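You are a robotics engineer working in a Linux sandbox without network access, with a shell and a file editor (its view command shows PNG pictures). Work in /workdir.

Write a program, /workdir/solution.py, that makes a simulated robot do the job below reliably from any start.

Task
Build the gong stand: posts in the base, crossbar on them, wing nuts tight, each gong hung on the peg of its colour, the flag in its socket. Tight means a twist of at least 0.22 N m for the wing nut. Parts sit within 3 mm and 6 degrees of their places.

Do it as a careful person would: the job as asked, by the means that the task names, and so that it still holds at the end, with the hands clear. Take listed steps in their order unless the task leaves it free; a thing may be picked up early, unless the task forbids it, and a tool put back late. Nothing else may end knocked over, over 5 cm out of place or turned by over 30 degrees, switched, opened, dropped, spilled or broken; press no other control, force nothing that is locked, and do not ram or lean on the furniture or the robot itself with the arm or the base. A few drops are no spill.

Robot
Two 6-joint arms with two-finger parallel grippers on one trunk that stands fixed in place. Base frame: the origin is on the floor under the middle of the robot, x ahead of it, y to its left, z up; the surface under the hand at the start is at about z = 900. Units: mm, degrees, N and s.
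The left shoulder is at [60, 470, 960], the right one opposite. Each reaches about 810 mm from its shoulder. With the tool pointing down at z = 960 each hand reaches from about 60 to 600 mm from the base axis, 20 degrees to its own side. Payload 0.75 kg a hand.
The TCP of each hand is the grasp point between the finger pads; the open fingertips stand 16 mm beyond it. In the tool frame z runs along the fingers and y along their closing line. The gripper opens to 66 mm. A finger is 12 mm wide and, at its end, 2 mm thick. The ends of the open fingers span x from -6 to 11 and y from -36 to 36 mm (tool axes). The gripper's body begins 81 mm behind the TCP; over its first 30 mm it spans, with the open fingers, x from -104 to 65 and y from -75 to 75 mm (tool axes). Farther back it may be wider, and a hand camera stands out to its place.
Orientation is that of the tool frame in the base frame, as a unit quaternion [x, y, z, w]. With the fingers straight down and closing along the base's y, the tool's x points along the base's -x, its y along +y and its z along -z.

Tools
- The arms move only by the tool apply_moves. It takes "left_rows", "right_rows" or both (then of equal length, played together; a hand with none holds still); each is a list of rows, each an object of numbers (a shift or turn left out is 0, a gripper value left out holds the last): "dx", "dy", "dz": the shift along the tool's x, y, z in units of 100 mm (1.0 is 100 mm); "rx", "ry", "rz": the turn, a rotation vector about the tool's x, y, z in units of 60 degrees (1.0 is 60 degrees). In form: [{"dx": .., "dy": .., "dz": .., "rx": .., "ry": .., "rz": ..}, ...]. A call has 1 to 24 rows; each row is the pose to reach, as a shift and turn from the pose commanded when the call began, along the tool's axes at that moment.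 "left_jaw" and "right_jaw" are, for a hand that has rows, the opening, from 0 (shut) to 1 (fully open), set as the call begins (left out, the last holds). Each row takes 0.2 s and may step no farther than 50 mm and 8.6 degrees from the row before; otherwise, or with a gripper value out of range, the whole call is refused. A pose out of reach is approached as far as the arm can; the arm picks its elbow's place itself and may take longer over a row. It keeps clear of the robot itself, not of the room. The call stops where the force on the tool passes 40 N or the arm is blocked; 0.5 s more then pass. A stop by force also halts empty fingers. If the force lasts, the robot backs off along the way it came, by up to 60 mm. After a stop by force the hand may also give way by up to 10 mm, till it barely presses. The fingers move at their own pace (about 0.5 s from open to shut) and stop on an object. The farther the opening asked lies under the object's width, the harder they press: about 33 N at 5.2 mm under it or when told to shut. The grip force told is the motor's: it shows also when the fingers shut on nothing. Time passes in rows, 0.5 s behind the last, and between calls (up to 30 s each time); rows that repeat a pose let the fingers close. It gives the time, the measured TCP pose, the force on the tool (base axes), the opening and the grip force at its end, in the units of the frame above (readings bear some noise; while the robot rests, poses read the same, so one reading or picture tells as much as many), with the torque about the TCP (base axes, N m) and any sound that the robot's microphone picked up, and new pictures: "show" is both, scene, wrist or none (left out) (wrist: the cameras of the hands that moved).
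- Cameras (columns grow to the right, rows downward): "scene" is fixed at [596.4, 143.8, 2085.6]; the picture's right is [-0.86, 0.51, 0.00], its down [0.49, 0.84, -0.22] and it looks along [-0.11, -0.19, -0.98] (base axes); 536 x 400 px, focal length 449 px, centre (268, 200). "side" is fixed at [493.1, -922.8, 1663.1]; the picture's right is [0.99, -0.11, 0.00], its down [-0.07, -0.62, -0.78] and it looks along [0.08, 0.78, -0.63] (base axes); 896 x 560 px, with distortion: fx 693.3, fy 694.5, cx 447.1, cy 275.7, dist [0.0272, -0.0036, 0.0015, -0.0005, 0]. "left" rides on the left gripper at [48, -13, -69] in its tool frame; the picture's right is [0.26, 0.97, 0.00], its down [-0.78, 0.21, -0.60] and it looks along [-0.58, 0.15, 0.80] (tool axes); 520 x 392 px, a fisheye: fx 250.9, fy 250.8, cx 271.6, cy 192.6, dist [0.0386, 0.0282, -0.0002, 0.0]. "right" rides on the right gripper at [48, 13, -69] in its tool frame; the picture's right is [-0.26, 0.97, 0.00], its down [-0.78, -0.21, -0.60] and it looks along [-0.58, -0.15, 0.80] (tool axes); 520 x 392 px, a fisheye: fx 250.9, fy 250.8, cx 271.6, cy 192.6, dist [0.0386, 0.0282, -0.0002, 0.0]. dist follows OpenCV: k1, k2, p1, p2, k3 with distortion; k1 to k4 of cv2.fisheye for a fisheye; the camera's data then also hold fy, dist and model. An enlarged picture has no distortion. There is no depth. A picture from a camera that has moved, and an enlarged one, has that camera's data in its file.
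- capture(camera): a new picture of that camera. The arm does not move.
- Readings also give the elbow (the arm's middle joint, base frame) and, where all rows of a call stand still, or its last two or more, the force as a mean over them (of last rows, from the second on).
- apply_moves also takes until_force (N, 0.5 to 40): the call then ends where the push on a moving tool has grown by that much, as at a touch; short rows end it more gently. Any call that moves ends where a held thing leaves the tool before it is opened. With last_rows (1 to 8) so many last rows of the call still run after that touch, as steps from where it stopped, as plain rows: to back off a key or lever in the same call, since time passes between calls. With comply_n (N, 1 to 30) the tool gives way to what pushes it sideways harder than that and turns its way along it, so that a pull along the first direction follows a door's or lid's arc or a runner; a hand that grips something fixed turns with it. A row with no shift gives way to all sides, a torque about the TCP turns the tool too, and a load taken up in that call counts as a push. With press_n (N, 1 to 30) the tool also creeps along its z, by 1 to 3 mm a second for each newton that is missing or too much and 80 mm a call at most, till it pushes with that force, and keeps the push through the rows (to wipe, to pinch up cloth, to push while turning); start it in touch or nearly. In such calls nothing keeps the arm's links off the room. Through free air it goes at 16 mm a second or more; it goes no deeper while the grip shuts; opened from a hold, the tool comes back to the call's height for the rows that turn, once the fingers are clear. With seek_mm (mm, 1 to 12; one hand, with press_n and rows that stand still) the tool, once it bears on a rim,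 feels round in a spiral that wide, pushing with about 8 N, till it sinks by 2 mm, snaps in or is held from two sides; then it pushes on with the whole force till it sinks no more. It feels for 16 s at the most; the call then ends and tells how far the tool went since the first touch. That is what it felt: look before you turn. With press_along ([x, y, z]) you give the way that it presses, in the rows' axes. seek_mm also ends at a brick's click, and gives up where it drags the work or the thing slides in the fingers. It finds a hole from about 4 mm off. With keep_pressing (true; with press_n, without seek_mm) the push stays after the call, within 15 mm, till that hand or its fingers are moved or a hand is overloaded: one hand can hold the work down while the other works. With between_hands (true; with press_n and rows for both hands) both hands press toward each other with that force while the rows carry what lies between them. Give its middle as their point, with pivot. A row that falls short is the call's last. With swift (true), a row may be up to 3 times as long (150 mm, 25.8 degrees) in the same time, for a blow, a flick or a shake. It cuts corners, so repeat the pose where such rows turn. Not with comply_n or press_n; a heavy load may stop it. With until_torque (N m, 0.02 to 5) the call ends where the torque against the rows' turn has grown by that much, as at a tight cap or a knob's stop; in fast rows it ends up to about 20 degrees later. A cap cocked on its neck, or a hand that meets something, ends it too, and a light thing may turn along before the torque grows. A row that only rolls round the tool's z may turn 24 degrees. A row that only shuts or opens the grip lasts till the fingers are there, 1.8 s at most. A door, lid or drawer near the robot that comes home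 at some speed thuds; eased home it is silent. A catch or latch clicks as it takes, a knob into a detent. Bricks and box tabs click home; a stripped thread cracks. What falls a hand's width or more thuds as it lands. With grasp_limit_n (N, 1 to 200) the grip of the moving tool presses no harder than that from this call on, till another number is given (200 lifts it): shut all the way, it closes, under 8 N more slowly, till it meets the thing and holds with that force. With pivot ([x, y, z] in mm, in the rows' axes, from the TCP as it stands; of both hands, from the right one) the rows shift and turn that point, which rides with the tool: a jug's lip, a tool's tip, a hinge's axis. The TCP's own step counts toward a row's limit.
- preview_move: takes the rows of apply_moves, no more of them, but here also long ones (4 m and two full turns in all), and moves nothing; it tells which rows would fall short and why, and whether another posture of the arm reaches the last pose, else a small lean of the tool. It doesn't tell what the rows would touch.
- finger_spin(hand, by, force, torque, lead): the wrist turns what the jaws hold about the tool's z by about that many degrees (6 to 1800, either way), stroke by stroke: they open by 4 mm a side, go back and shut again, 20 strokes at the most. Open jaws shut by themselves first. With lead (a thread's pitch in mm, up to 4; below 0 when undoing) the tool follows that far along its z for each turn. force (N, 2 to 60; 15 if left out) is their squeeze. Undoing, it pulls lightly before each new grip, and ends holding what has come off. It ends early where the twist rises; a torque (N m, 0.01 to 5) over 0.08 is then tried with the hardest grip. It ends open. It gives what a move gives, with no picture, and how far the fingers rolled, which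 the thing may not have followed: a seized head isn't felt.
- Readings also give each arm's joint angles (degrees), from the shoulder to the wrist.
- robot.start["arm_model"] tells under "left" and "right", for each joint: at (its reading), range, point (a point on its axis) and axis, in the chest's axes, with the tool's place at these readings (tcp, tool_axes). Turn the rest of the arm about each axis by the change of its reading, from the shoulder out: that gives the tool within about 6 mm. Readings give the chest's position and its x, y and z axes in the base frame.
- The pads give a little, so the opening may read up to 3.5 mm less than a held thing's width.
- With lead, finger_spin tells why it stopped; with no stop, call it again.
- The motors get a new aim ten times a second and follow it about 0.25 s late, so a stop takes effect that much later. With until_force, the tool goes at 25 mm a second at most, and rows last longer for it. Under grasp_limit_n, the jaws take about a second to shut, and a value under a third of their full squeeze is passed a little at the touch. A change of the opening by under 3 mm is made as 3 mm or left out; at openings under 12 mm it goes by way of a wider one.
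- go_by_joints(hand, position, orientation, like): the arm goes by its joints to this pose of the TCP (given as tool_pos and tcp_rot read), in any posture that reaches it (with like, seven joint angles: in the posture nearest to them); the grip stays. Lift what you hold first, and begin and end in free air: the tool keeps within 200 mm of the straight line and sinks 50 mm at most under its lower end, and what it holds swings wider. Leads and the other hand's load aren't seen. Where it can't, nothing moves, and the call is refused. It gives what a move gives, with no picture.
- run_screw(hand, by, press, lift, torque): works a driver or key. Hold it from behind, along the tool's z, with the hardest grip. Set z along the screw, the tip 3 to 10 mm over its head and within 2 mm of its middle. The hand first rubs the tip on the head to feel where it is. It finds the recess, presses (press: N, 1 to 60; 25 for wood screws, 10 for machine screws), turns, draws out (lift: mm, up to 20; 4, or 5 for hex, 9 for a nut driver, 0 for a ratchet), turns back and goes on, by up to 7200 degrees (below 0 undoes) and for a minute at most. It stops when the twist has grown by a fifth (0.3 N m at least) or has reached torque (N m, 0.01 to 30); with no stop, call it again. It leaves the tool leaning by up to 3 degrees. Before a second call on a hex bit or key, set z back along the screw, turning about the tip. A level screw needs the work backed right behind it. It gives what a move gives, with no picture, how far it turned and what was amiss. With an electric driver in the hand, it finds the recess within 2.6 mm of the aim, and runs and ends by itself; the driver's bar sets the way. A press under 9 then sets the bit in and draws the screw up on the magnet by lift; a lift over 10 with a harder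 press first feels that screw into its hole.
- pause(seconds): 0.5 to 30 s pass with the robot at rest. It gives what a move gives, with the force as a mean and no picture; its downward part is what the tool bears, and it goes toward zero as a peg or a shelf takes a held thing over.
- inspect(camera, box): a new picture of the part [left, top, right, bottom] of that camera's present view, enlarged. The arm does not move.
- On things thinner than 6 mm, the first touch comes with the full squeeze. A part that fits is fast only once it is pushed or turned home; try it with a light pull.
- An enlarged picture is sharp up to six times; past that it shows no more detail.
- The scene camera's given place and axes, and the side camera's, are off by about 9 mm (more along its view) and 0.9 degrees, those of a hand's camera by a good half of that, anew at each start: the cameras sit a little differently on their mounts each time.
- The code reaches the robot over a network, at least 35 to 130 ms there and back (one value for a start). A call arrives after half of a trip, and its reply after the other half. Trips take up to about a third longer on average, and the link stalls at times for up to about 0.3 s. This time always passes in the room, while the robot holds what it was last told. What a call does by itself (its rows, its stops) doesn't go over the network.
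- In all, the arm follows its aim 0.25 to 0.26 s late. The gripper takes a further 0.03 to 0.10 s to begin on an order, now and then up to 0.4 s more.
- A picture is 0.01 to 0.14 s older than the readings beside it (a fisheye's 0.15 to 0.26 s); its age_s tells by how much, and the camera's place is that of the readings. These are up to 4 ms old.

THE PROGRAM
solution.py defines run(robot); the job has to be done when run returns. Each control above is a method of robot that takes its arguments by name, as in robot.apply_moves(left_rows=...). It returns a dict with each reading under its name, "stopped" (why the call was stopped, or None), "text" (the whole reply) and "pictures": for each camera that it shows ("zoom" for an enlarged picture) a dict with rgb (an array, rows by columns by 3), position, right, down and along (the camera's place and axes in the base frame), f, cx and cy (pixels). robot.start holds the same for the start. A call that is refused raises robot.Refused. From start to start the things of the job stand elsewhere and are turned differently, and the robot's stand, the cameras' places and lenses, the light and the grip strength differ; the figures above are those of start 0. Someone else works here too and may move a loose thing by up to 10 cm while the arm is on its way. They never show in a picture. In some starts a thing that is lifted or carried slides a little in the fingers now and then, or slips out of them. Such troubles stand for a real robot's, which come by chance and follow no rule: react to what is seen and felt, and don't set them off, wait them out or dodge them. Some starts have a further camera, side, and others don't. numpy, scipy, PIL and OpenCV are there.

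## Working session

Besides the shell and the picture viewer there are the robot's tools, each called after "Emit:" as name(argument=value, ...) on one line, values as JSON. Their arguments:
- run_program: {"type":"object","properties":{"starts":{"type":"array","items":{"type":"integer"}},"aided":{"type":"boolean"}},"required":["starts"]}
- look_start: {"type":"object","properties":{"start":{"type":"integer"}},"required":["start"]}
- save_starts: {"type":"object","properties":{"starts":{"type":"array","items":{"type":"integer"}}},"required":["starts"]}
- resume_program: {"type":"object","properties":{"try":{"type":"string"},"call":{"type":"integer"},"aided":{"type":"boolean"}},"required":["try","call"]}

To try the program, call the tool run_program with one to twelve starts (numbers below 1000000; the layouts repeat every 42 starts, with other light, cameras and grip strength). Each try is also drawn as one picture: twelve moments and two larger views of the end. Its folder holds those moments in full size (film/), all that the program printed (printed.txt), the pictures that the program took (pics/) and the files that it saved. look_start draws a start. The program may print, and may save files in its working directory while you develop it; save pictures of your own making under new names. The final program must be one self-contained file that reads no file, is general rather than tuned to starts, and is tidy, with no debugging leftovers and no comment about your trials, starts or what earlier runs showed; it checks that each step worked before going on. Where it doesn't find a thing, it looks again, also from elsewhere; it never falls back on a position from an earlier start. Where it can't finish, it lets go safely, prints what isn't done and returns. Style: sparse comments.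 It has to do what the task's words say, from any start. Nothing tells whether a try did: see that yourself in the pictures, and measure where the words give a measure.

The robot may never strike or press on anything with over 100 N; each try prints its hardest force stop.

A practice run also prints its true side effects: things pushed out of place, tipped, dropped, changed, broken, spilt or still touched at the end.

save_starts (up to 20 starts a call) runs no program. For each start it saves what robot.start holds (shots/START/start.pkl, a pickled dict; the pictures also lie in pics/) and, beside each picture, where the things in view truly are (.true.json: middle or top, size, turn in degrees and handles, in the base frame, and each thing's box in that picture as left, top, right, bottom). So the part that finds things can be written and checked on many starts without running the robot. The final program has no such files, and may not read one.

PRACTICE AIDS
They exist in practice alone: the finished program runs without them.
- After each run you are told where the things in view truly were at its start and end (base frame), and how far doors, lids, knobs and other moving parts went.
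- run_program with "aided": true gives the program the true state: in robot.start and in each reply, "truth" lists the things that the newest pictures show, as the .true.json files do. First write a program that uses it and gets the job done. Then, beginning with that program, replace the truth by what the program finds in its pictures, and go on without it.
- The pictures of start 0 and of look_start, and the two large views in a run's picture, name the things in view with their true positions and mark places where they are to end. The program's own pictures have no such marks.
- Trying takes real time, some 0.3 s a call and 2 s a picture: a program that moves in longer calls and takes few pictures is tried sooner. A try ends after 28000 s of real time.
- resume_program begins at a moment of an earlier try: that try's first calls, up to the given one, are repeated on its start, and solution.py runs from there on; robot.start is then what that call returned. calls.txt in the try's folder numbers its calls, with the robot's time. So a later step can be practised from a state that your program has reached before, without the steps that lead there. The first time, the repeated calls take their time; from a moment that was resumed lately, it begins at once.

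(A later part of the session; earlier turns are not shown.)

```bash
cd /workdir; cat src/s20_view.py src/s25_space.py src/s30_chain.py src/s35_world.py
```

```text
# ---------------------------------------------------------------- pictures and fitting

class View:
    """A picture and the pose of its camera."""

    def __init__(self, picture, T=None):
        self.rgb = np.ascontiguousarray(picture["rgb"], np.uint8)
        self.height, self.width = self.rgb.shape[:2]
        self.focal = np.array([picture["f"], picture.get("fy", picture["f"])])
        self.centre = np.array([picture["cx"], picture["cy"]]) - .5
        self.dist = picture["dist"] if picture.get("model") == "fisheye" else None
        axes = np.c_[picture["right"], picture["down"], picture["along"]]
        self.told = pose(picture["position"], Rotation.from_matrix(axes).as_matrix())
        self.T = self.told if T is None else T
        self.image = cv2.GaussianBlur(self.rgb.astype(np.float32), (0, 0), .7)
        self.maps = {}

    def shrunk(self, k):
        if k == 1:
            return self
        small = copy.copy(self)
        small.width, small.height, small.maps = self.width // k, self.height // k, {}
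        small.focal, small.centre = self.focal / k, (self.centre + .5) / k - .5
        whole = self.rgb[:small.height * k, :small.width * k].astype(np.float32)
        small.image = cv2.GaussianBlur(cv2.resize(whole, (small.width, small.height), interpolation=cv2.INTER_AREA),
                                       (0, 0), .6)
        return small

    def scale(self, point):
        """Pixels to the millimetre there."""
        p = at(inv(self.T), point)
        return self.focal[0] / max(p[2] if self.dist is None else norm(p), 20)

    def pixels(self, points):
        p = at(inv(self.T), points)
        if self.dist is None:
            return p[..., :2] / np.maximum(p[..., 2:], 1e-3) * self.focal + self.centre
        r = np.maximum(np.linalg.norm(p[..., :2], axis=-1, keepdims=True), 1e-9)
        t = np.arctan2(r, p[..., 2:])
        bent = t * (1 + sum(k * t ** (2 * i + 2) for i, k in enumerate(self.dist)))
        return p[..., :2] / r * bent * self.focal + self.centre

    def inside(self, uv, margin=3):
        ok = (uv >= margin).all(-1) & (uv < (self.width - 1 - margin, self.height - 1 - margin)).all(-1)
        return ok if self.dist is None else ok & (np.linalg.norm((uv - self.centre) / self.focal, axis=-1) < 1.08)

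    def sample(self, uv, image=None):
        grid = uv.reshape(len(uv), -1, 2).astype(np.float32)
        image = self.image if image is None else image
        out = cv2.remap(image, grid[..., 0], grid[..., 1], cv2.INTER_LINEAR, borderMode=cv2.BORDER_REPLICATE)
        return out.reshape(*uv.shape[:-1], -1)

    def edge_maps(self, slack):
        """Edge strength by direction (16 signed, then 8 unsigned), spread over slack pixels."""
        if 0 not in self.maps:
            gx, gy = (cv2.Sobel(self.image, cv2.CV_32F, *d, scale=1 / 8) for d in ((1, 0), (0, 1)))
            level = cv2.blur(self.image.mean(2), (5, 5)) + 40
            whole = np.sqrt((gx ** 2 + gy ** 2).mean(2)) + 1e-3
            power = (whole / level) ** 2
            power = power / (power + .03 ** 2)
            maps = self.maps[0] = np.zeros((24, self.height, self.width), np.uint8)
            for k in range(8):
                along = cv2.addWeighted(gx, np.cos(k * np.pi / 8), gy, np.sin(k * np.pi / 8), 0)
                maps[16 + k] = 255 * power * ((along ** 2).mean(2) / whole ** 2) ** 4
                maps[k] = maps[16 + k] * (along.mean(2) > 0)
                maps[8 + k] = maps[16 + k] - maps[k]
        if slack not in self.maps:
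            disc = cv2.getStructuringElement(cv2.MORPH_ELLIPSE, (slack // 2 * 2 + 1,) * 2)
            self.maps[slack] = np.array([cv2.GaussianBlur(cv2.dilate(m, disc), (0, 0), slack * .6)
                                         for m in self.maps[0]])
        return self.maps[slack]


class Outline:
    """The visible edge samples of placed shapes in a view, and how they shift with a twist about the pivot."""

    def __init__(self, view, placed, others, pivot):
        eye, rows = view.T[:3, 3], []
        for shape, T in placed:
            r = shape.seen_from(at(inv(T), eye))
            rows.append(np.c_[at(T, r[:, :3]), r[:, 3:6] @ T[:3, :3].T, r[:, 6:]])
        self.keep = np.zeros(sum(map(len, rows)), bool)
        rows = np.vstack(rows)
        index = np.flatnonzero(view.inside(view.pixels(rows[:, :3])) & ((rows[:, :3] - eye) @ view.T[:3, 2] > 10))
        for shapes, grow in ((placed, -.35), (others, .3)):
            for shape, T in shapes:
                index = index[~shape.hides(at(inv(T), eye), at(inv(T), rows[index, :3]), grow)]
        self.keep[index] = True
        rows = rows[index]
        self.view, self.points, self.sign = view, rows[:, :3], rows[:, 7]
        self.uv = view.pixels(self.points)
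        slide = np.stack([view.pixels(self.points + .05 * a) - self.uv for a in (X, Y, Z)], -1) / .05
        tangent = np.einsum("nij,nj->ni", slide, rows[:, 3:6])
        self.normal = unit(tangent)[:, ::-1] * (-1, 1)
        self.weight = np.minimum(np.linalg.norm(tangent, axis=1) * rows[:, 6] / 4, 1)
        arm = np.radians(self.points - pivot)
        self.jac = np.concatenate([slide, np.cross(arm[:, None], slide)], 2)

    def scores(self, twists, slack):
        maps = self.view.edge_maps(slack)
        pick = np.arange(0, len(self.uv), len(self.uv) // 350 + 1)
        towards = self.normal[pick] * np.where(self.sign[pick] < 0, -1, 1)[:, None]
        way = np.round(np.arctan2(towards[:, 1], towards[:, 0]) * 8 / np.pi).astype(int) % 16
        way = np.where(self.sign[pick] == 0, 16 + way % 8, way)
        u, v = ((self.uv[pick, k] + .5).astype(np.float32) + (twists @ self.jac[pick, k].T).astype(np.float32)
                for k in (0, 1))
        u, v = np.clip(u, 0, self.view.width - 1).astype(int), np.clip(v, 0, self.view.height - 1).astype(int)
        return maps[way, v, u] @ self.weight[pick] / self.weight[pick].sum() / 255

    def match(self, reach):
        """Per sample, the offset along its normal to the most likely edge, and that edge's strength."""
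        steps = np.arange(-np.ceil(reach) - 2, np.ceil(reach) + 2.1, .5)
        line = self.uv[:, None] + steps[None, :, None] * self.normal[:, None]
        side = self.normal[:, None, ::-1] * (1, -1)
        values = sum(self.view.sample(line + k * side) for k in (-1, 0, 1)) / 3
        rise = values[:, 2:] - values[:, :-2]
        power = np.sqrt((rise ** 2).mean(2))
        contrast = (power / (values[:, 1:-1].mean(2) + 40))[:, 1:-1]
        right = (rise.mean(2) * self.sign[:, None] >= 0)[:, 1:-1]
        before, here, after = power[:, :-2], power[:, 1:-1], power[:, 2:]
        offset = steps[2:-2] + .25 * (before - after) / np.minimum(before - 2 * here + after, -1e-6)
        peak = (here >= before) & (here > after) & right
        strength = np.where(peak, contrast ** 2 / (contrast ** 2 + .025 ** 2), 0)
        offset = np.where(peak, offset, 0)
        best = (strength * (contrast + .1) * np.exp(-.5 * (offset / (.6 * reach)) ** 2)).argmax(1)
        rows = np.arange(len(best))
        return offset[rows, best], strength[rows, best]


class Fit:
    """Moves placed shapes as one body, within a prior spread, till their edges lie on those in the view."""

    def __init__(self, view, placed, cov, pivot, others=()):
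        self.placed, self.others, self.pivot = placed, others, pivot
        self.root = np.linalg.cholesky(cov + 1e-6 * np.eye(6))
        self.prior = np.linalg.inv(self.root @ self.root.T)
        self.d, self.quality, self.support, self.info = np.zeros(6), 0.0, 0.0, np.zeros((6, 6))
        line = self.outline(view, self.d)
        if len(line.uv) < 8:
            return
        doubt = np.sqrt(((line.jac @ self.root) ** 2).sum((1, 2)).mean())
        shrink = int(np.clip(min(doubt / 7, np.ptp(line.uv, axis=0).max() / 45), 1, 4))
        small = view.shrunk(shrink)
        starts = [self.d] + (self.search(small) if doubt > 1.5 else [])
        best = max((self.refine(small, d) for d in starts), key=lambda result: result[0])
        if shrink > 1:
            best = self.refine(view, best[1])
        _, self.d, self.quality, self.support, self.info = best

    def outline(self, view, d):
        move = twist(d, self.pivot)
        return Outline(view, [(shape, move @ T) for shape, T in self.placed], self.others, self.pivot + d[:3])

    def search(self, view):
        line = self.outline(view, np.zeros(6))
        if len(line.uv) < 8:
            return []
        shift = line.jac @ self.root
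        gains, axes = np.linalg.eigh(np.einsum("nij,nik->jk", shift, shift) / len(shift))
        gains = np.sqrt(np.maximum(gains, 1e-9))
        slack = next((s for s in (1, 2, 4) if np.prod(np.maximum(3 * gains / s, 1)) < 3000), 8)
        trials = np.r_[np.zeros((1, 6)), RNG.normal(size=(4000, 6))]
        while True:
            scores = line.scores(trials @ self.root.T, slack) - .004 * (trials ** 2).sum(1)
            order, best = np.argsort(-scores), []
            while len(order) and len(best) < (12 if slack > 1 else 3):
                best.append(trials[order[0]])
                order = order[np.linalg.norm((trials[order] - best[-1]) @ axes * gains, axis=1) > 1.5 * slack]
            if slack == 1:
                return [self.root @ b for b in best]
            jitter = RNG.normal(size=(len(best), 200, 6)) * np.minimum(.7 * slack / gains, .7)
            trials = np.r_[best, (np.array(best)[:, None] + jitter @ axes.T).reshape(-1, 6)]
            slack //= 2

    def refine(self, view, d):
        for reach in (4, 3, 2.5, 2):
            line = self.outline(view, d)
            if len(line.uv) < 8:
                return -1.0, d, 0.0, 0.0, np.zeros((6, 6))
            offset, strength = line.match(reach)
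            jac, step = np.einsum("ni,nij->nj", line.normal, line.jac), np.zeros(6)
            for _ in range(4):
                trust = line.weight * strength / (1 + ((offset - jac @ step) / (.4 * reach)) ** 2) ** 2
                info = (jac.T * trust) @ jac
                step = np.linalg.solve(info + self.prior, (jac.T * trust) @ offset - self.prior @ d)
            d = untwist(twist(step, self.pivot + d[:3]) @ twist(d, self.pivot), self.pivot)
        slack = max(.9, .25 * view.scale(self.pivot))
        support = float((line.weight * strength) @ np.exp(-.5 * ((offset - jac @ step) / slack) ** 2))
        quality = support / line.weight.sum()
        return quality - .004 * d @ self.prior @ d, d, quality, support, info

    def measurement(self, view):
        """Rows and values of unit noise; edges err together, so only a few count as independent."""
        gain = min(10 / max(self.support, 1), .5) / (.3 + .2 * view.scale(self.pivot)) ** 2
        sizes, axes = np.linalg.eigh(self.info)
        sizes, axes = sizes[sizes > 1e-6], axes[:, sizes > 1e-6]
        return (axes * np.sqrt(gain * sizes)).T, axes.T @ (self.info + self.prior) @ self.d * np.sqrt(gain / sizes)
# ---------------------------------------------------------------- clearance

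def box(x, y, z, T=np.eye(4)):
    low, high = np.array([x, y, z], float).T
    return T @ pose((low + high) / 2), (high - low) / 2


def skin(boxes, step):
    """Points on the faces of boxes."""
    points = []
    for T, half in boxes:
        grid = box_points(*(np.linspace(-h, h, int(np.ceil(2 * h / step)) + 1) for h in half))
        points.append(at(T, grid[(np.abs(grid) > half - 1e-6).any(1)]))
    return np.vstack(points)


def box_distance(local, half):
    out = np.abs(local) - half
    return np.sqrt((np.maximum(out, 0) ** 2).sum(-1)) + np.minimum(out.max(-1), 0)


def placed_boxes(boxes, T):
    return [(T @ B, half) for B, half in boxes]


class Cloud:
    """Surface points, each with the room that it asks for, in bunches that speed up the test against boxes."""

    FAR = 15.0

    def __init__(self, points, radius):
        bunches, todo = [], [np.c_[points, np.broadcast_to(radius, len(points))]]
        while todo:
            p = todo.pop()
            if len(p) <= 24:
                bunches.append(np.resize(p, (24, 4)))
            else:
                todo += np.array_split(p[p[:, np.ptp(p[:, :3], axis=0).argmax()].argsort()], 2)
        self.bunches = np.array(bunches)
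        self.centres = self.bunches[..., :3].mean(1)
        self.bounds = (np.linalg.norm(self.bunches[..., :3] - self.centres[:, None], axis=2)
                       + self.bunches[..., 3]).max(1)

    def gaps(self, poses, boxes):
        """The least gap to the boxes at each pose, up to FAR."""
        poses = np.reshape(poses, (-1, 4, 4))
        gaps = np.full(len(poses), self.FAR)
        if not boxes or not len(poses):
            return gaps
        halves = np.array([half for _, half in boxes])
        local = np.linalg.inv(np.array([T for T, _ in boxes])) @ poses[:, None]
        middle = self.centres.mean(0)
        whole = (np.linalg.norm(self.centres - middle, axis=1) + self.bounds).max()
        m, b = np.nonzero(box_distance(local[..., :3, :3] @ middle + local[..., :3, 3], halves) < whole + self.FAR)
        R, t = local[m, b, :3, :3].swapaxes(1, 2), local[m, b, None, :3, 3]
        k, g = np.nonzero(box_distance(self.centres @ R + t, halves[b, None]) < self.bounds + self.FAR)
        near = box_distance(self.bunches[g, :, :3] @ R[k] + t[k], halves[b[k], None]) - self.bunches[g, :, 3]
        np.minimum.at(gaps, m[k], near.min(1))
        return gaps


HAND = [box((-30, 32), (-76, 76), (-100, -80)), box((-26, 26), (-28, 28), (-225, -100)),
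        box((-23, 23), (-22, 22), (-14, 14), pose((-81, 0, -111), rot(Y, 25))),
        box((-62, -26), (-16, 16), (-140, -108)), box((32, 68), (-26, 26), (-94, -60))]
FOREARM = [box((-35, 35), (-35, 35), (-40, 310))]
FOREARM_CLOUD = Cloud(np.outer(np.arange(-20, 311, 22), Z), 48)
# Rows of z, least and most x, inner and outer y of a finger
FINGER = np.array([(16, -.3, 9.4, 0, 2.6), (-25, -14.8, 17.8, 3.8, 20), (-43, -21, 31, 5, 30),
                   (-60, -27, 35, 6, 33), (-80, -27, 35, 7, 33)])
FINGER_LEVELS = np.array([16, 12.5, 9, 5, 1, -4, -10, -17, -25, -34, -43, -52, -61, -70, -80])


def finger_section(z):
    return [np.interp(-z, -FINGER[:, 0], FINGER[:, k]) for k in range(1, 5)]


def hand_boxes(width):
    boxes = list(HAND)
    for front, back in zip(FINGER_LEVELS[::2], FINGER_LEVELS[2::2]):
        x0, x1, _, outer = finger_section(.3 * front + .7 * back)
        y = width / 2 + np.array([finger_section(front)[2], outer])
        boxes += [box((x0, x1), y, (back, front)), box((x0, x1), -y[::-1], (back, front))]
    return boxes


@functools.lru_cache(None)
def hand_cloud(width):
    points = [skin(HAND, 13)]
    for z in FINGER_LEVELS:
        x0, x1, inner, outer = finger_section(z)
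        for side in (-1, 1):
            points.append(box_points(np.linspace(x0, x1, 4 if z > -20 else 6),
                                     side * (width / 2 + np.linspace(inner, outer, 2 if z > 0 else 3)), [z]))
    points = np.vstack(points)
    return Cloud(points, np.interp(points[:, 2], (-80, -25, 12), (5, 2, 0)))
# ---------------------------------------------------------------- arm kinematics

def turns(axis, degrees):
    c, s = np.cos(np.radians(degrees)), np.sin(np.radians(degrees))
    i, j = (axis + 1) % 3, (axis + 2) % 3
    R = np.zeros(np.shape(degrees) + (3, 3))
    R[..., axis, axis], R[..., i, i], R[..., j, j], R[..., j, i], R[..., i, j] = 1, c, c, s, -s
    return R


def tool_reading(reply, name):
    return pose(reply[name + "_tool_pos"], Rotation.from_quat(reply[name + "_tcp_rot"]).as_matrix())


class Chain:
    """Waist, shoulder, elbow and a spherical wrist, seen from the shoulder; all angles zero is straight up."""

    USED = [0, 1, 3, 4, 5, 6]

    def __init__(self, model):
        point, axis, read = (np.array(model[key], float)[self.USED] for key in ("point", "axis", "at"))
        self.shoulder = point[1]
        self.upper, self.fore, self.hand = (norm(b - a) for a, b in
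                                            ((point[1], point[2]), (point[2], point[4]), (point[4], model["tcp"])))
        tool = pose(model["tcp"] - self.shoulder, Rotation.from_matrix(np.transpose(model["tool_axes"])).as_matrix())
        q = min(self.solve(tool)[0], key=lambda q: abs(abs(q[3]) - abs(read[3])))
        self.sign = np.sign((self.axes(q)[0] * axis).sum(1))
        self.zero = q - self.sign * read
        self.low, self.high = np.sort(np.array(model["range"])[self.USED].T * self.sign + self.zero, 0)

    def links(self, q):
        """The elbow, the wrist, the forearm's axes and the tool's pose."""
        q = np.moveaxis(np.asarray(q, float), -1, 0)
        waist = turns(2, q[0])
        forearm = waist @ turns(1, q[1] + q[2])
        elbow = (waist @ turns(1, q[1]))[..., 2] * self.upper
        wrist = elbow + forearm[..., 2] * self.fore
        T = np.zeros(q.shape[1:] + (4, 4))
        T[..., :3, :3] = forearm @ turns(2, q[3]) @ turns(1, q[4]) @ turns(2, q[5])
        T[..., :3, 3], T[..., 3, 3] = wrist + T[..., :3, 2] * self.hand, 1
        return elbow, wrist, forearm, T

    def tool(self, q):
        return self.links(q)[3]

    def axes(self, q):
        elbow, wrist, forearm, T = self.links(q)
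        return (np.array([Z, forearm[:, 1], forearm[:, 1], forearm[:, 2], forearm @ turns(2, q[3])[:, 1], T[:3, 2]]),
                np.array([0 * Z, 0 * Z, elbow, wrist, wrist, wrist]))

    def jacobian(self, q):
        """The tool's twist in its own axes for a degree of each joint."""
        (axes, points), T = self.axes(q), self.tool(q)
        return np.r_[T[:3, :3].T @ np.radians(np.cross(axes, T[:3, 3] - points)).T, T[:3, :3].T @ axes.T]

    def solve(self, T):
        """Both wrist postures for each pose, and how many millimetres of reach are to spare."""
        wrist = T[..., :3, 3] - self.hand * T[..., :3, 2]
        far, a, b = np.linalg.norm(wrist, axis=-1), self.upper, self.fore
        bend = np.arccos(np.clip((far ** 2 - a * a - b * b) / (2 * a * b), -1, 1))
        lean = np.arccos(wrist[..., 2] / far) - np.arctan2(b * np.sin(bend), a + b * np.cos(bend))
        arm = np.degrees([np.arctan2(wrist[..., 1], wrist[..., 0]), lean, bend])
        M = np.swapaxes(turns(2, arm[0]) @ turns(1, arm[1] + arm[2]), -1, -2) @ T[..., :3, :3]
        both = [[*arm, *np.degrees([np.arctan2(s * M[..., 1, 2], s * M[..., 0, 2]),
                                    s * np.arccos(np.clip(M[..., 2, 2], -1, 1)),
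                                    np.arctan2(s * M[..., 2, 1], -s * M[..., 2, 0])])] for s in (1, -1)]
        return np.moveaxis(np.array(both), (0, 1), (-2, -1)), a + b - far

    def nearest(self, T, like):
        both = like + (self.solve(T)[0] - like + 180) % 360 - 180
        return both[np.abs(both - like).sum(1).argmin()]
# ---------------------------------------------------------------- what is known of the world

def carry(T, pivot):
    """Turns a twist in T's own axes into one in the world's axes about the pivot."""
    R = T[:3, :3]
    return np.block([[R, np.radians(skew(T[:3, 3] - pivot) @ R)], [0 * R, R]])


class Beliefs:
    """A Kalman filter over the errors of all frames: cameras, arms and things."""

    def __init__(self):
        self.frames, self.cov = [], np.zeros((0, 0))

    def effect(self, a, b, pivot):
        return a.effect(pivot) - (b.effect(pivot) if b else 0)

    def spread(self, a, b, pivot):
        H = self.effect(a, b, pivot)
        return H @ self.cov @ H.T

    def learn(self, a, b, pivot, rows, values, noise, gate=np.inf):
        """Takes in that rows times a's twist against b equals the values, unless that is too much of a surprise."""
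        H = rows @ self.effect(a, b, pivot)
        link = self.cov @ H.T
        weigh = np.linalg.inv(H @ link + noise)
        if values @ weigh @ values > gate:
            return False
        self.cov = self.cov - link @ weigh @ link.T
        self.cov = (self.cov + self.cov.T) / 2
        errors = link @ weigh @ values
        for frame_ in self.frames:
            frame_.nudge(errors[frame_.slot])
        return True

    def tell(self, a, b, W, sigmas):
        """Takes in that a lies at W against b, to within sigmas along and about W's axes."""
        rows = np.linalg.inv(carry(W, W[:3, 3]))
        self.learn(a, b, W[:3, 3], rows, rows @ untwist(W @ inv(a.W), W[:3, 3]), np.diag(np.square(sigmas)))


class Frame:
    def __init__(self, beliefs, T, sigmas, parent=None):
        self.beliefs, self.T, self.parent = beliefs, T, parent
        self.slot = slice(len(beliefs.cov), len(beliefs.cov) + 6)
        beliefs.cov = np.pad(beliefs.cov, (0, 6))
        beliefs.cov[self.slot, self.slot] = np.diag(np.square(sigmas))
        beliefs.frames.append(self)

    @property
    def W(self):
        return self.parent.W @ self.T if self.parent else self.T

    def own_effect(self, pivot):
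        return carry(self.W, pivot)

    def effect(self, pivot):
        H = self.parent.effect(pivot) if self.parent else np.zeros((6, len(self.beliefs.cov)))
        H[:, self.slot] += self.own_effect(pivot)
        return H

    def nudge(self, d):
        self.T = self.T @ twist(d, 0 * Z)

    def fade(self, keep):
        self.beliefs.cov[self.slot] *= keep
        self.beliefs.cov[:, self.slot] *= keep

    def loosen(self, sigmas, about=None):
        """Adds doubt along and about the axes of a world pose, or the frame's own."""
        about = self.W if about is None else about
        A = np.linalg.solve(carry(self.W, about[:3, 3]), carry(about, about[:3, 3]))
        self.beliefs.cov[self.slot, self.slot] += (A * np.square(sigmas)) @ A.T

    def attach(self, parent):
        W, A = self.W, np.eye(len(self.beliefs.cov))
        A[self.slot] = np.linalg.solve(carry(W, W[:3, 3]), self.beliefs.effect(self, parent, W[:3, 3]))
        self.beliefs.cov = A @ self.beliefs.cov @ A.T
        self.parent, self.T = parent, inv(parent.W) @ W if parent else W

    def put(self, W, sigmas, parent=None, about=None):
        self.parent, self.T = parent, inv(parent.W) @ W if parent else W
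        self.fade(0)
        self.loosen(sigmas, about)

    def rides_on(self, other):
        return self is other or (self.parent is not None and self.parent.rides_on(other))


class Marker:
    """A pose that is fixed on a frame."""

    def __init__(self, on, T):
        self.W, self.effect = on.W @ T, on.effect


class Joints(Frame):
    """The pose that the joint readings give, with the errors of their zeros."""

    def __init__(self, beliefs, chain, parent):
        super().__init__(beliefs, np.eye(4), (1, 1, 1, 2.5, 2.5, 2.5), parent)
        self.chain, self.read, self.offset = chain, np.zeros(6), np.zeros(6)

    def own_effect(self, pivot):
        return carry(self.W, pivot) @ self.chain.jacobian(self.read + self.offset)

    def nudge(self, d):
        self.offset = self.offset + d
        self.T = self.chain.tool(self.read + self.offset)
```

```bash
cd /workdir; cat src/s40_arm.py src/s45_kinds.py src/s50_scene.py
```

```text
# ---------------------------------------------------------------- moving an arm

DOWN = np.diag([-1.0, 1, -1])
OPEN = 66
# Degrees that each joint gives way: per metre of lever to elbow, wrist and tool, per litre of load, and by friction
SAG = np.array([(0, 1, 0, 0, 0, 0), (0, 1.1, 1.1, 0, 0, 0), (0, .8, .85, 2.1, 1.5, 0)])
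LOAD_SAG = np.array([0, 7.5, 8, 24, 13, 0])
FRICTION = np.array([(.25, .14, .19, .1, .07, .18), (0, .45, .28, .15, .3, 0)])


def eased(count):
    t = np.arange(1, count + 1) / count
    return t * t * (3 - 2 * t)


def joint_path(a, b, count):
    """A straight way in the joints, save that the wrist stops rolling while it passes through its straight."""
    t = np.r_[0, eased(count)]
    rolled = t
    if a[4] * b[4] < 0:
        rolled = np.r_[0, np.cumsum(np.diff(t) * (np.abs(a[4] + (t[1:] + t[:-1]) / 2 * (b[4] - a[4])) > 10) + 1e-9)]
        rolled /= rolled[-1]
    return (a + np.c_[t, t, t, rolled, t, rolled] * (b - a))[1:]


class Arm:
    def __init__(self, world, name):
        start, beliefs = world.robot.start, world.beliefs
        self.world, self.name, self.side = world, name, 1 if name == "left" else -1
        self.chain = Chain(start["arm_model"][name])
        chest = pose(start["chest position"], Rotation.from_matrix(np.transpose(start["chest axes"])).as_matrix())
        self.stand = chest @ pose(self.chain.shoulder)
        self.foot = Frame(beliefs, self.stand, (6, 6, 3, .6, .6, .6))
        self.joints = Joints(beliefs, self.chain, self.foot)
        self.tool = Frame(beliefs, np.eye(4), 6 * [.1], self.joints)
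        mount = inv(tool_reading(start, name)) @ View(start["pictures"][name]).told
        self.camera = Frame(beliefs, mount, (5, 5, 6, .4, .4, .4), self.tool)
        self.take_readings(start)
        self.aim, self.way, self.bias = self.q, np.zeros(6), np.zeros(6)
        self.held = self.grip = None

    @property
    def q(self):
        return self.joints.read

    @property
    def W(self):
        return self.tool.W

    def take_readings(self, reply):
        chain, name = self.chain, self.name
        angles = np.array(reply[name + "_joint angles"])[chain.USED] * chain.sign + chain.zero
        q = chain.nearest(inv(self.stand) @ tool_reading(reply, name), angles)
        change = np.abs(q - self.q).sum()
        keep = np.exp(-change / 150)
        self.tool.T = twist(keep * untwist(self.tool.T, 0 * Z), 0 * Z)
        self.tool.fade(keep)
        self.joints.read = q
        self.joints.nudge(0)
        self.tool.loosen(np.sqrt(1.003 + .04 * min(change, 3) - keep ** 2) * np.array([.4, .4, .4, .15, .15, .15]))
        self.reply, self.width = reply, reply[name + "_width"]
        self.wrench = np.r_[reply[name + "_wrist_force"], reply[name + "_wrist_torque"]]

    def solve(self, W):
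        """Joint readings in both wrist postures for true tool poses, and how well the arm is placed there."""
        both, spare = self.chain.solve(inv(self.foot.W) @ W @ inv(self.tool.T))
        both = both - self.joints.offset
        room = np.minimum(both - self.chain.low, self.chain.high - both).min(-1)
        return both, np.minimum.reduce(np.broadcast_arrays(
            room - 4, np.abs(both[..., 4]) - 14, spare[..., None] - 7, self.fold_gap(both)))

    def nearest(self, W, like):
        offset = self.joints.offset
        return self.chain.nearest(inv(self.foot.W) @ W @ inv(self.tool.T), like + offset) - offset

    def fold_gap(self, q):
        """The gap between the hand's outer parts and its own forearm."""
        back = -(turns(2, -q[..., 5]) @ turns(1, -q[..., 4]))[..., 2]
        parts = np.array([(-85, 0, 85), (0, 62, 110), (0, -62, 110)])
        along = np.maximum(back @ parts.T, 0)
        return (np.sqrt((parts ** 2).sum(1) - along ** 2) - (62, 50, 50)).min(-1)

    def poses(self, q):
        """True poses of the tool and of the forearm."""
        elbow, _, axes, T = self.chain.links(q + self.joints.offset)
        forearm = T.copy()
        forearm[..., :3, :3], forearm[..., :3, 3] = axes, elbow
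        return self.foot.W @ T @ self.tool.T, self.foot.W @ forearm

    def boxes(self, q=None, width=None):
        tool, forearm = self.poses(self.q if q is None else q)
        return placed_boxes(hand_boxes(self.width if width is None else width), tool) + placed_boxes(FOREARM, forearm)

    def load(self):
        """The room that the held thing needs in case it has slid, and where it sits on the tool."""
        if not self.held:
            return None
        points, inside = self.held.kind.points, inv(self.W) @ self.held.W
        return Cloud(points, .1 * np.maximum(np.linalg.norm(at(inside, points), axis=1) - 30, 0)), inside

    def gaps(self, q, boxes, width, load=None):
        tool, forearm = self.poses(q)
        gaps = np.minimum(hand_cloud(round(width)).gaps(tool, boxes), FOREARM_CLOUD.gaps(forearm, boxes))
        return gaps if load is None else np.minimum(gaps, load[0].gaps(tool @ load[1], boxes))

    def lag(self, q, way):
        """How far the aim has to lie from the joints, against their sag and friction."""
        (axes, points), (elbow, wrist, _, T) = self.chain.axes(q), self.chain.links(q)
        levers = np.array([(np.cross(p - points, -Z) * axes).sum(1) / 1000 for p in (elbow, wrist, T[:3, 3])])
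        sag = (levers * SAG).sum(0) + levers[2] * LOAD_SAG * (self.held.kind.volume if self.held else 0)
        return way * (FRICTION[0] + FRICTION[1] * np.abs(sag)) - sag + self.bias

    def send(self, aims, jaw=None, **how):
        """Plays rows to these joint aims; tells why it stopped, if it did."""
        if jaw is not None:
            how[self.name + "_jaw"] = float(np.clip(jaw / OPEN, 0, 1))
        todo, stride = list(aims), 3 if how.get("swift") else 1
        while todo:
            rows, origin, last = [], inv(self.chain.tool(self.aim)), np.eye(4)
            while todo and len(rows) < 24:
                T = origin @ self.chain.tool(todo[0])
                step = inv(last) @ T
                if norm(step[:3, 3]) > 48 * stride or norm(rotvec(step[:3, :3])) > 8.3 * stride:
                    todo.insert(0, (self.aim + todo[0]) / 2)
                    continue
                values = np.r_[T[:3, 3] / 100, rotvec(T[:3, :3]) / 60]
                rows.append(dict(zip(("dx", "dy", "dz", "rx", "ry", "rz"), values.tolist())))
                self.aim, last = todo.pop(0), T
            reply = self.world.act("apply_moves", **{self.name + "_rows": rows}, **how)
            if reply["stopped"]:
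                self.bias = np.zeros(6)
                self.aim = self.q + self.lag(self.q, 0)
            for arm in self.world.arms:
                if arm.held and arm.width < max(arm.grip.width - 4, arm.grip.width / 3):
                    raise Slipped(arm)
            if reply["stopped"]:
                return reply["stopped"]
        return None

    def play(self, path, touching=False, **how):
        """Follows joint readings, one a row. In free air it learns from what it misses by."""
        aims, last = [], self.q
        for q in path:
            self.way, last = np.clip(self.way + (q - last) / .15, -1, 1), q
            aims.append(q + self.lag(q, self.way))
        stopped = self.send(aims, **how)
        miss = path[-1] - self.q
        if not touching and not stopped and np.abs(miss).max() < 2.5:
            self.bias = np.clip(self.bias + .5 * miss, -1.2, 1.2)
        return stopped

    def path_through(self, poses, like=None):
        path = [self.q if like is None else like]
        for W in poses:
            path.append(self.nearest(W, path[-1]))
        path = np.array(path)
        if ((path[1:] < self.chain.low + 1).any() or (path[1:] > self.chain.high - 1).any()
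                or path[1:, 2].min() < 9 or np.abs(np.diff(path, axis=0)).max() > 30):
            raise NoWay("the way is out of the %s arm's reach" % self.name)
        return path[1:]

    def line(self, W, step=12.0, start=None, **how):
        start = self.W if start is None else start
        d = untwist(W @ inv(start), start[:3, 3])
        count = int(max(norm(d[:3]) / step, 2.5 * norm(d[3:]) / step)) + 2
        return self.play(self.path_through([between(start, W, t) for t in eased(count)]), **how)

    def settle(self, W, within=.6, point=(0, 0, 0), loose=None, tries=8):
        """Corrects till a point of the tool is where the pose puts it; along the loose way less is asked."""
        for _ in range(tries):
            miss = at(W, point) - at(self.W, point)
            if loose is not None:
                miss -= .7 * loose * (miss @ loose)
            if norm(miss) < within and norm(rotvec(W[:3, :3] @ self.W[:3, :3].T)) < .8:
                return True
            self.line(W)
        return False

    def set_jaw(self, opening, **how):
        self.send([self.aim] * 4, opening, **how)

    def route(self, goal):
        """Joint postures to pass through, found by trying by-ways; what is carried stays over the bench if it can."""
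        boxes, ends = self.world.boxes(self), np.array([self.q, goal])
        tools, load = self.poses(ends)[0], self.load()
        tight = self.gaps(ends, boxes, self.width, load)
        inland = min(30, *self.world.inland(tools[:, :3, 3])) if load else None

        def free(a, b, attempt):
            if a[4] * b[4] < 0 and np.abs(b - a)[[3, 5]].max() > 6 * (abs(a[4] - b[4]) - 20):
                return False
            path = joint_path(a, b, int(np.abs(b - a) @ (1, 1, .8, .4, .4, .3) / 1.4) + 3)
            tips, widen = self.poses(path)[0][:, :3, 3], .12 / (1 + attempt / 100)
            need = np.min([gap - 1.5 + widen * np.abs(path - end) @ (6, 6, 5, 2, 2, 1) for gap, end in zip(tight, ends)], 0)
            if load and self.world.inland(tips).min() < inland - 15 - attempt / 2:
                return False
            return bool(tips[:, 0].min() > min(170, self.W[0, 3] - 5) and self.fold_gap(path).min() > -4
                        and (self.gaps(path, boxes, self.width, load) > np.minimum(need, 12)).all())

        if free(self.q, goal, 0):
            return [goal]
        trees = [[self.q]], [[goal]]
        for attempt in range(500):
            if attempt % 4 == 3:
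                k = RNG.integers(2)
                via = self.nearest(shifted(backed(tools[k], RNG.uniform(0, 90)), RNG.uniform(0, 70) * Z), ends[k])
            else:
                via = self.q + RNG.choice([0, .5, 1, RNG.random()]) * (goal - self.q)
                via += min(.3 + attempt / 30, 3) * (RNG.normal(size=6) * (10, 7, 9, 12, 12, 12) - (0, 10, 4, 0, 0, 0))
            via = np.clip(via, np.maximum(self.chain.low + 5, (-120, -60, 20, -180, -180, -180)), self.chain.high - 5)
            if abs(via[4]) < 15 or self.gaps(via, boxes, self.width, load)[0] < 10:
                continue
            found = []
            for tree in trees:
                ways = sorted(tree[1:], key=lambda way: norm(way[-1] - via))[:2]
                found.append(next((way + [via] for way in tree[:1] + ways if free(way[-1], via, attempt)), None))
                tree += [found[-1]] if found[-1] else []
            if all(found):
                return found[0][1:] + found[1][-2::-1]
        raise NoWay("no free way for the %s arm" % self.name)

    def travel(self, goal):
        path = [self.q]
        for via in self.route(goal):
            size = np.abs(via - path[-1])
            pace = 5 if self.held else 7
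            path += list(joint_path(path[-1], via, int(max(size[:3].sum() * 1.3, size[3:].sum() * .9) / pace) + 3))
        stopped = self.play(path[1:])
        if stopped or np.abs(self.q - goal).max() > 5:
            raise NoWay("the %s arm was held up: %s" % (self.name, stopped or (self.q - goal).round()))

    def go_by_joints(self, q):
        aim = q + self.lag(q, 0)
        T = self.stand @ self.chain.tool(aim)
        self.world.act("go_by_joints", hand=self.name, position=T[:3, 3].tolist(),
                       orientation=Rotation.from_matrix(T[:3, :3]).as_quat().tolist(),
                       like=np.insert((aim - self.chain.zero) * self.chain.sign, 2, 0).tolist())
        self.aim = aim
# ---------------------------------------------------------------- kinds of things and their grips

Grip = collections.namedtuple("Grip", "T width cost yields", defaults=(0.0, 5.0))
PLAY = 12


def grips_about(point, closing, ahead, width, leans, cost=0.0, depth=11.0, yields=5.0):
    """Tool poses that pinch a point, from the way ahead leaned about the closing line."""
    grips = []
    for lean, flip in itertools.product(leans, (1, -1)):
        R = frame(rot(closing, lean) @ ahead, flip * closing)
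        grips.append(Grip(pose(point - R @ (4.5, 0, depth), R), width, cost, yields))
    return grips


class Kind:
    """Its looks, its room, its grips and the ways it can rest, each as a turn about its x axis."""

    def __init__(self, shape, boxes, grips=(), rests=(0,), paint="odd"):
        self.shape, self.boxes, self.paint = shape, boxes, paint
        self.points = skin(boxes, 6 if max(half.max() for _, half in boxes) < 80 else 10)
        self.cloud = Cloud(self.points, 0)
        self.centre = (self.points.min(0) + self.points.max(0)) / 2
        self.grips = [g for g in grips if hand_cloud(round(g.width + 6)).gaps(g.T, boxes)[0] > 0
                      and hand_cloud(round(g.width + PLAY)).gaps(backed(g.T, 52), boxes)[0] > 13]
        self.size, self.volume = norm(np.ptp(self.points, axis=0)), sum(8e-6 * half.prod() for _, half in boxes)
        turned = [pose(-R @ self.centre, R) for R in turns(0, np.array(rests))]
        self.rests = [shifted(T, -Z * at(T, self.points)[:, 2].min()) for T in turned]


def post_kind():
    grips = []
    for closing in (X, Y):
        for z, cost in ((45, 4), (65, 0), (85, 1), (102, 3)):
            grips += grips_about(z * Z, closing, -Z, 16, range(-135, 136, 15), cost, 9)
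    return Kind(post_shape(), [box((-8, 8), (-8, 8), (0, 112)), box((-3, 3), (-3, 3), (112, 138))], grips,
                (90, 0))


def bar_kind():
    boxes, grips = [box((-150, 150), (-9, 9), (0, 14)), box((-8, 8), (-8, 8), (14, 27.5))], []
    for x in PEGS:
        boxes += [box((x - 6.5, x + 6.5), (-20, -9), (.5, 13.5)), box((x - 4, x + 4), (-35, -20), (3, 11))]
    for x in (8, -33.5, 47):
        grips += grips_about(np.array([x, 0, 7.5]), Y, -Z, 18, range(-40, 41, 10), abs(x) / 4, 12.5)
        grips += grips_about(np.array([x, 0, 5.8]), Y, -Z, 18, range(-20, 21, 10), abs(x) / 4 - 8, 12.5)
    for x in (-33.5, 19, 47):
        for ahead in (Y, -Y):
            grips += grips_about(np.array([x, 0, 7]), Z, ahead, 14, range(-45, 46, 15), abs(x) / 8, 10)
    return Kind(bar_shape(), boxes, grips, (0, -90))


def nut_kind():
    boxes = [box((-8.5, 8.5), (-8.5, 8.5), (0, 12)), box((-17.5, 17.5), (-2, 2), (6, 22.5))]
    grips = [grip for roll, depth in itertools.product((0, -12, 12, -24, 24), (10, 13)) for grip in
             grips_about(18 * Z, rot(Z, roll) @ X, -Z, 35, range(-150, 151, 15), abs(roll) + 4 * (depth - 10), depth)]
    for ahead, roll, skew_ in itertools.product((Y, -Y), (0, -18, 18), (0, -18, 18)):
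        R, cost = rot(X, roll) @ rot(Y, skew_), 30 + abs(roll) + abs(skew_)
        grips += grips_about(11.5 * Z, R @ Z, R @ ahead, 23 + abs(skew_) / 3, range(-45, 46, 15), cost, 13.5, 19)
    for roll in (0, -20, 20):
        grips += grips_about(7 * Z, rot(Z, roll) @ Y, -Z, 17, range(-135, 136, 15), 12 + abs(roll), 12)
    return Kind(nut_shape(), boxes, grips, (90, 0, 180))


def gong_kind(colour):
    w = GONG_WIDTH[colour]
    top = w + 33
    boxes = [box((-w / 2, w / 2), (-2, 2), (0, w)), box((-10, 10), (-2, 2), (w, top))]
    across = [*range(-135, -44, 15), *range(45, 136, 15)]
    grips = (grips_about((top - 7) * Z, X, -Z, 20, range(-90, 91, 15), 0)
             + grips_about((w + 8) * Z, X, -Z, 20, across, 1)
             + grips_about((top - 12) * Z, X, -Z, 20, across, 30, 15)
             + grips_about(w / 2 * Z, X, -Z, w, across, 1))
    return Kind(gong_shape(colour), boxes, grips, (90,))


def flag_kind():
    boxes = [box((-6, 6), (-6, 6), (0, 44)), box((-2, 2), (-2, 2), (44, 75)), box((2, 20), (-1, 1), (50, 75)),
             box((20, 36), (-1, 1), (56, 68))]
    grips = []
    for turn in range(0, 180, 15):
        grips += grips_about(32 * Z, rot(Z, turn) @ X, -Z, 12, range(-105, 106, 15))
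    return Kind(flag_shape(), boxes, grips, (90, -90))


def base_kind():
    boxes = [box((-150, 150), (-40, 40), (0, 8))] + [box((x - 14, x + 14), (-14, 14), (8, 34)) for x in (-SPAN, SPAN)]
    return Kind(base_shape(), boxes, paint="dark")


def holder_kind(sx, sy, sz):
    return Kind(holder_shape(sx, sy, sz), [box((-sx / 2, sx / 2), (-sy / 2, sy / 2), (0, sz))], paint="wood")


class Thing(Frame):
    def __init__(self, beliefs, name, kind):
        super().__init__(beliefs, pose(R=rot(Z, -90)), 6 * [0])
        self.name, self.kind, self.found, self.mounted = name, kind, False, False

    @property
    def centre(self):
        return at(self.W, self.kind.centre)

    @property
    def boxes(self):
        return placed_boxes(self.kind.boxes, self.W)
# ---------------------------------------------------------------- the robot's room and its cameras

def solid_shape(boxes):
    s = Shape()
    for T, half in boxes:
        s.solid(at(T, box_points(*zip(-half, half))))
    return s


HAND_SHAPE, FOREARM_SHAPE = solid_shape(HAND), solid_shape(FOREARM)
OWN_HAND_SHAPE = solid_shape(HAND[:4])


class World:
    def __init__(self, robot):
        self.robot, self.beliefs = robot, Beliefs()
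        self.left, self.right = self.arms = Arm(self, "left"), Arm(self, "right")
        self.whole = {name: View(picture) for name, picture in robot.start["pictures"].items()}
        self.cameras = {"scene": Frame(self.beliefs, self.whole["scene"].told, (7, 7, 12, .6, .6, .6)),
                        "left": self.left.camera, "right": self.right.camera}
        self.table, self.clutter, self.things, self.rim, self.pegs, self.tight = 900.0, [], [], None, {}, []
        post, nut = post_kind(), nut_kind()
        self.base, self.bar, self.flag = (self.add(*row) for row in (
            ("base", base_kind()), ("crossbar", bar_kind()), ("flag", flag_kind())))
        self.gong_holder = self.add("gong holder", holder_kind(180, 130, 16))
        self.post_holder = self.add("post holder", holder_kind(150, 45, 24))
        self.posts, self.nuts = [self.add("post", post) for _ in "ab"], [self.add("wing nut", nut) for _ in "ab"]
        self.gongs = {colour: self.add(colour + " gong", gong_kind(colour)) for colour in COLOURS}

    def add(self, name, kind):
        self.things.append(Thing(self.beliefs, name, kind))
        return self.things[-1]

    def other(self, arm):
        return self.right if arm is self.left else self.left

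    def act(self, control, **arguments):
        try:
            reply = getattr(self.robot, control)(**arguments)
        except self.robot.Refused as why:
            raise Trouble("%s was refused: %s" % (control, why))
        for arm in self.arms:
            arm.take_readings(reply)
        return reply

    def rest_on_table(self, thing):
        """Takes in that a thing lies in the nearest of its resting poses."""
        W, centre = thing.W, thing.centre
        rest = max(thing.kind.rests, key=lambda T: T[2, :3] @ W[2, :3])
        spot = flat_pose(*centre[:2], self.table, yaw_of(W[:3, 0]))
        firm = thing.kind.size > 150
        self.beliefs.tell(Marker(thing, inv(rest)), None, spot,
                          (99, 99, .1, .05, .05, 99) if firm else (99, 99, .5, 3, 14, 99))

    def inland(self, points):
        """How far points lie from the bench's edge."""
        return -(points[..., :2] @ self.rim[:, :2].T + self.rim[:, 2]).max(-1)

    def jostle(self):
        """After a touch the stand may have shifted, and what isn't tight yet may have wobbled."""
        self.base.loosen((.4, .4, 0, 0, 0, .15))
        play = .2 if len(self.tight) == 2 else 1
        for post in self.posts:
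            if post.mounted:
                post.loosen(play * np.array([.1, .1, .1, .5, .3, .3]))
        if self.bar.mounted:
            self.bar.loosen(play * np.array([.7, 1.2, .2, 1.5, .1, .3]))

    def fixed_boxes(self, without=()):
        """The table, the arms' feet, the clutter and all things that are in no hand."""
        boxes = [box((-500, 1500), (-1500, 1500), (self.table - 500, self.table))] + self.clutter
        boxes += [box((-90, 90), (-90, 90), (-100, 50), arm.stand) for arm in self.arms]
        for thing in self.things:
            if thing.found and thing not in without and not any(thing is arm.held for arm in self.arms):
                boxes += thing.boxes
        return boxes

    def boxes(self, arm, without=()):
        other = self.other(arm)
        boxes = self.fixed_boxes(without) + other.boxes()
        return boxes + other.held.boxes if other.held and other.held not in (arm.held, *without) else boxes

    def screens(self, camera, without=()):
        """All that may hide something from a camera."""
        placed = [(thing.kind.shape, thing.W) for thing in self.things if thing.found and thing not in without]
        for arm in self.arms:
            tool, forearm = arm.poses(arm.q)
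            if arm.tool not in without:
                placed += fingers_at(tool, arm.width)
            placed += [(OWN_HAND_SHAPE, tool)] if camera == arm.name else [(HAND_SHAPE, tool), (FOREARM_SHAPE, forearm)]
        return placed

    def blank(self, camera):
        """The camera's whole view as it stands now, to project with."""
        view = copy.copy(self.whole[camera])
        view.T = self.cameras[camera].W
        return view

    def picture(self, camera, points=None, margin=10.0):
        """A new picture, enlarged round the points; None where they are out of sight."""
        view = self.blank(camera)
        if points is None:
            return View(self.robot.capture(camera=camera)["pictures"][camera], view.T)
        uv = view.pixels(points)
        seen = view.inside(uv) & ((points - view.T[:3, 3]) @ view.T[:3, 2] > 20)
        if not seen.any():
            return None
        size = np.array([view.width, view.height])
        shape = np.ones(2) if view.dist is not None else size / size[0]
        half = (np.ptp(uv[seen], axis=0) / 2 + margin * view.scale(points[seen].mean(0))) / shape
        if view.dist is not None and half.max() > 150:
            return self.picture(camera)
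        half = np.clip(half.max(), size[0] / 12, (size / shape).min() / 2 - 1) * shape
        middle = np.clip((uv[seen].min(0) + uv[seen].max(0)) / 2, half, size - half - 1)
        reply = self.robot.inspect(camera=camera, box=np.r_[middle - half, middle + half].round(1).tolist())
        return View(reply["pictures"]["zoom"], view.T)

    def observe(self, view, camera, thing, *fellows, slack=(1.0, 1.0), least=.55):
        """Fits a thing in a picture and learns from it: True, False where it isn't there, None if out of sight."""
        eye, hand = self.cameras[camera], next((arm for arm in self.arms if arm.tool is thing), None)
        view.T, others = eye.W, self.screens(camera, (thing, *fellows))
        placed = fingers_at(hand.W, hand.width) if hand else [(t.kind.shape, t.W) for t in (thing, *fellows)]
        line = Outline(view, placed, others, 0 * Z)
        if line.weight.sum() < 14:
            return None
        pivot = line.points.mean(0)
        extra = np.repeat(slack, 3)
        fit = Fit(view, placed, 1.5 * self.beliefs.spread(thing, eye, pivot) + np.diag(extra ** 2), pivot, others)
        self.note(view, camera, thing, placed, others, fit)
        if fit.quality < least:
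            return False
        rows, values = fit.measurement(view)
        if not self.beliefs.learn(thing, eye, pivot, rows, values, np.eye(len(rows)), 25):
            thing.loosen(6 * [.3] if hand else 1.5 * extra, pose(pivot))
            for arm in self.arms:
                if eye.rides_on(arm.tool) != thing.rides_on(arm.tool):
                    arm.tool.loosen(extra * np.repeat((1.5, .4), 3))
            return self.beliefs.learn(thing, eye, pivot, rows, values, np.eye(len(rows)), 40)
        return True

    def note(self, *_):
        pass

    def look(self, camera, things, points=None, margin=10.0, **how):
        if points is None:
            points = np.vstack([at(thing.W, thing.kind.points) for thing in things])
        view = self.picture(camera, points, margin)
        return [view and self.observe(view, camera, thing, **how) for thing in things]

    def sight(self, thing, cameras):
        """Whether one of the cameras finds a thing near where it is believed, searching ever wider."""
        for slack in ((1, 1), (3, 4), (6, 8)):
            if any([self.look(camera, [thing], margin=10 + slack[0], slack=slack)[0] for camera in cameras]):
                return True
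        return False

    def report(self, *_):
        pass
```

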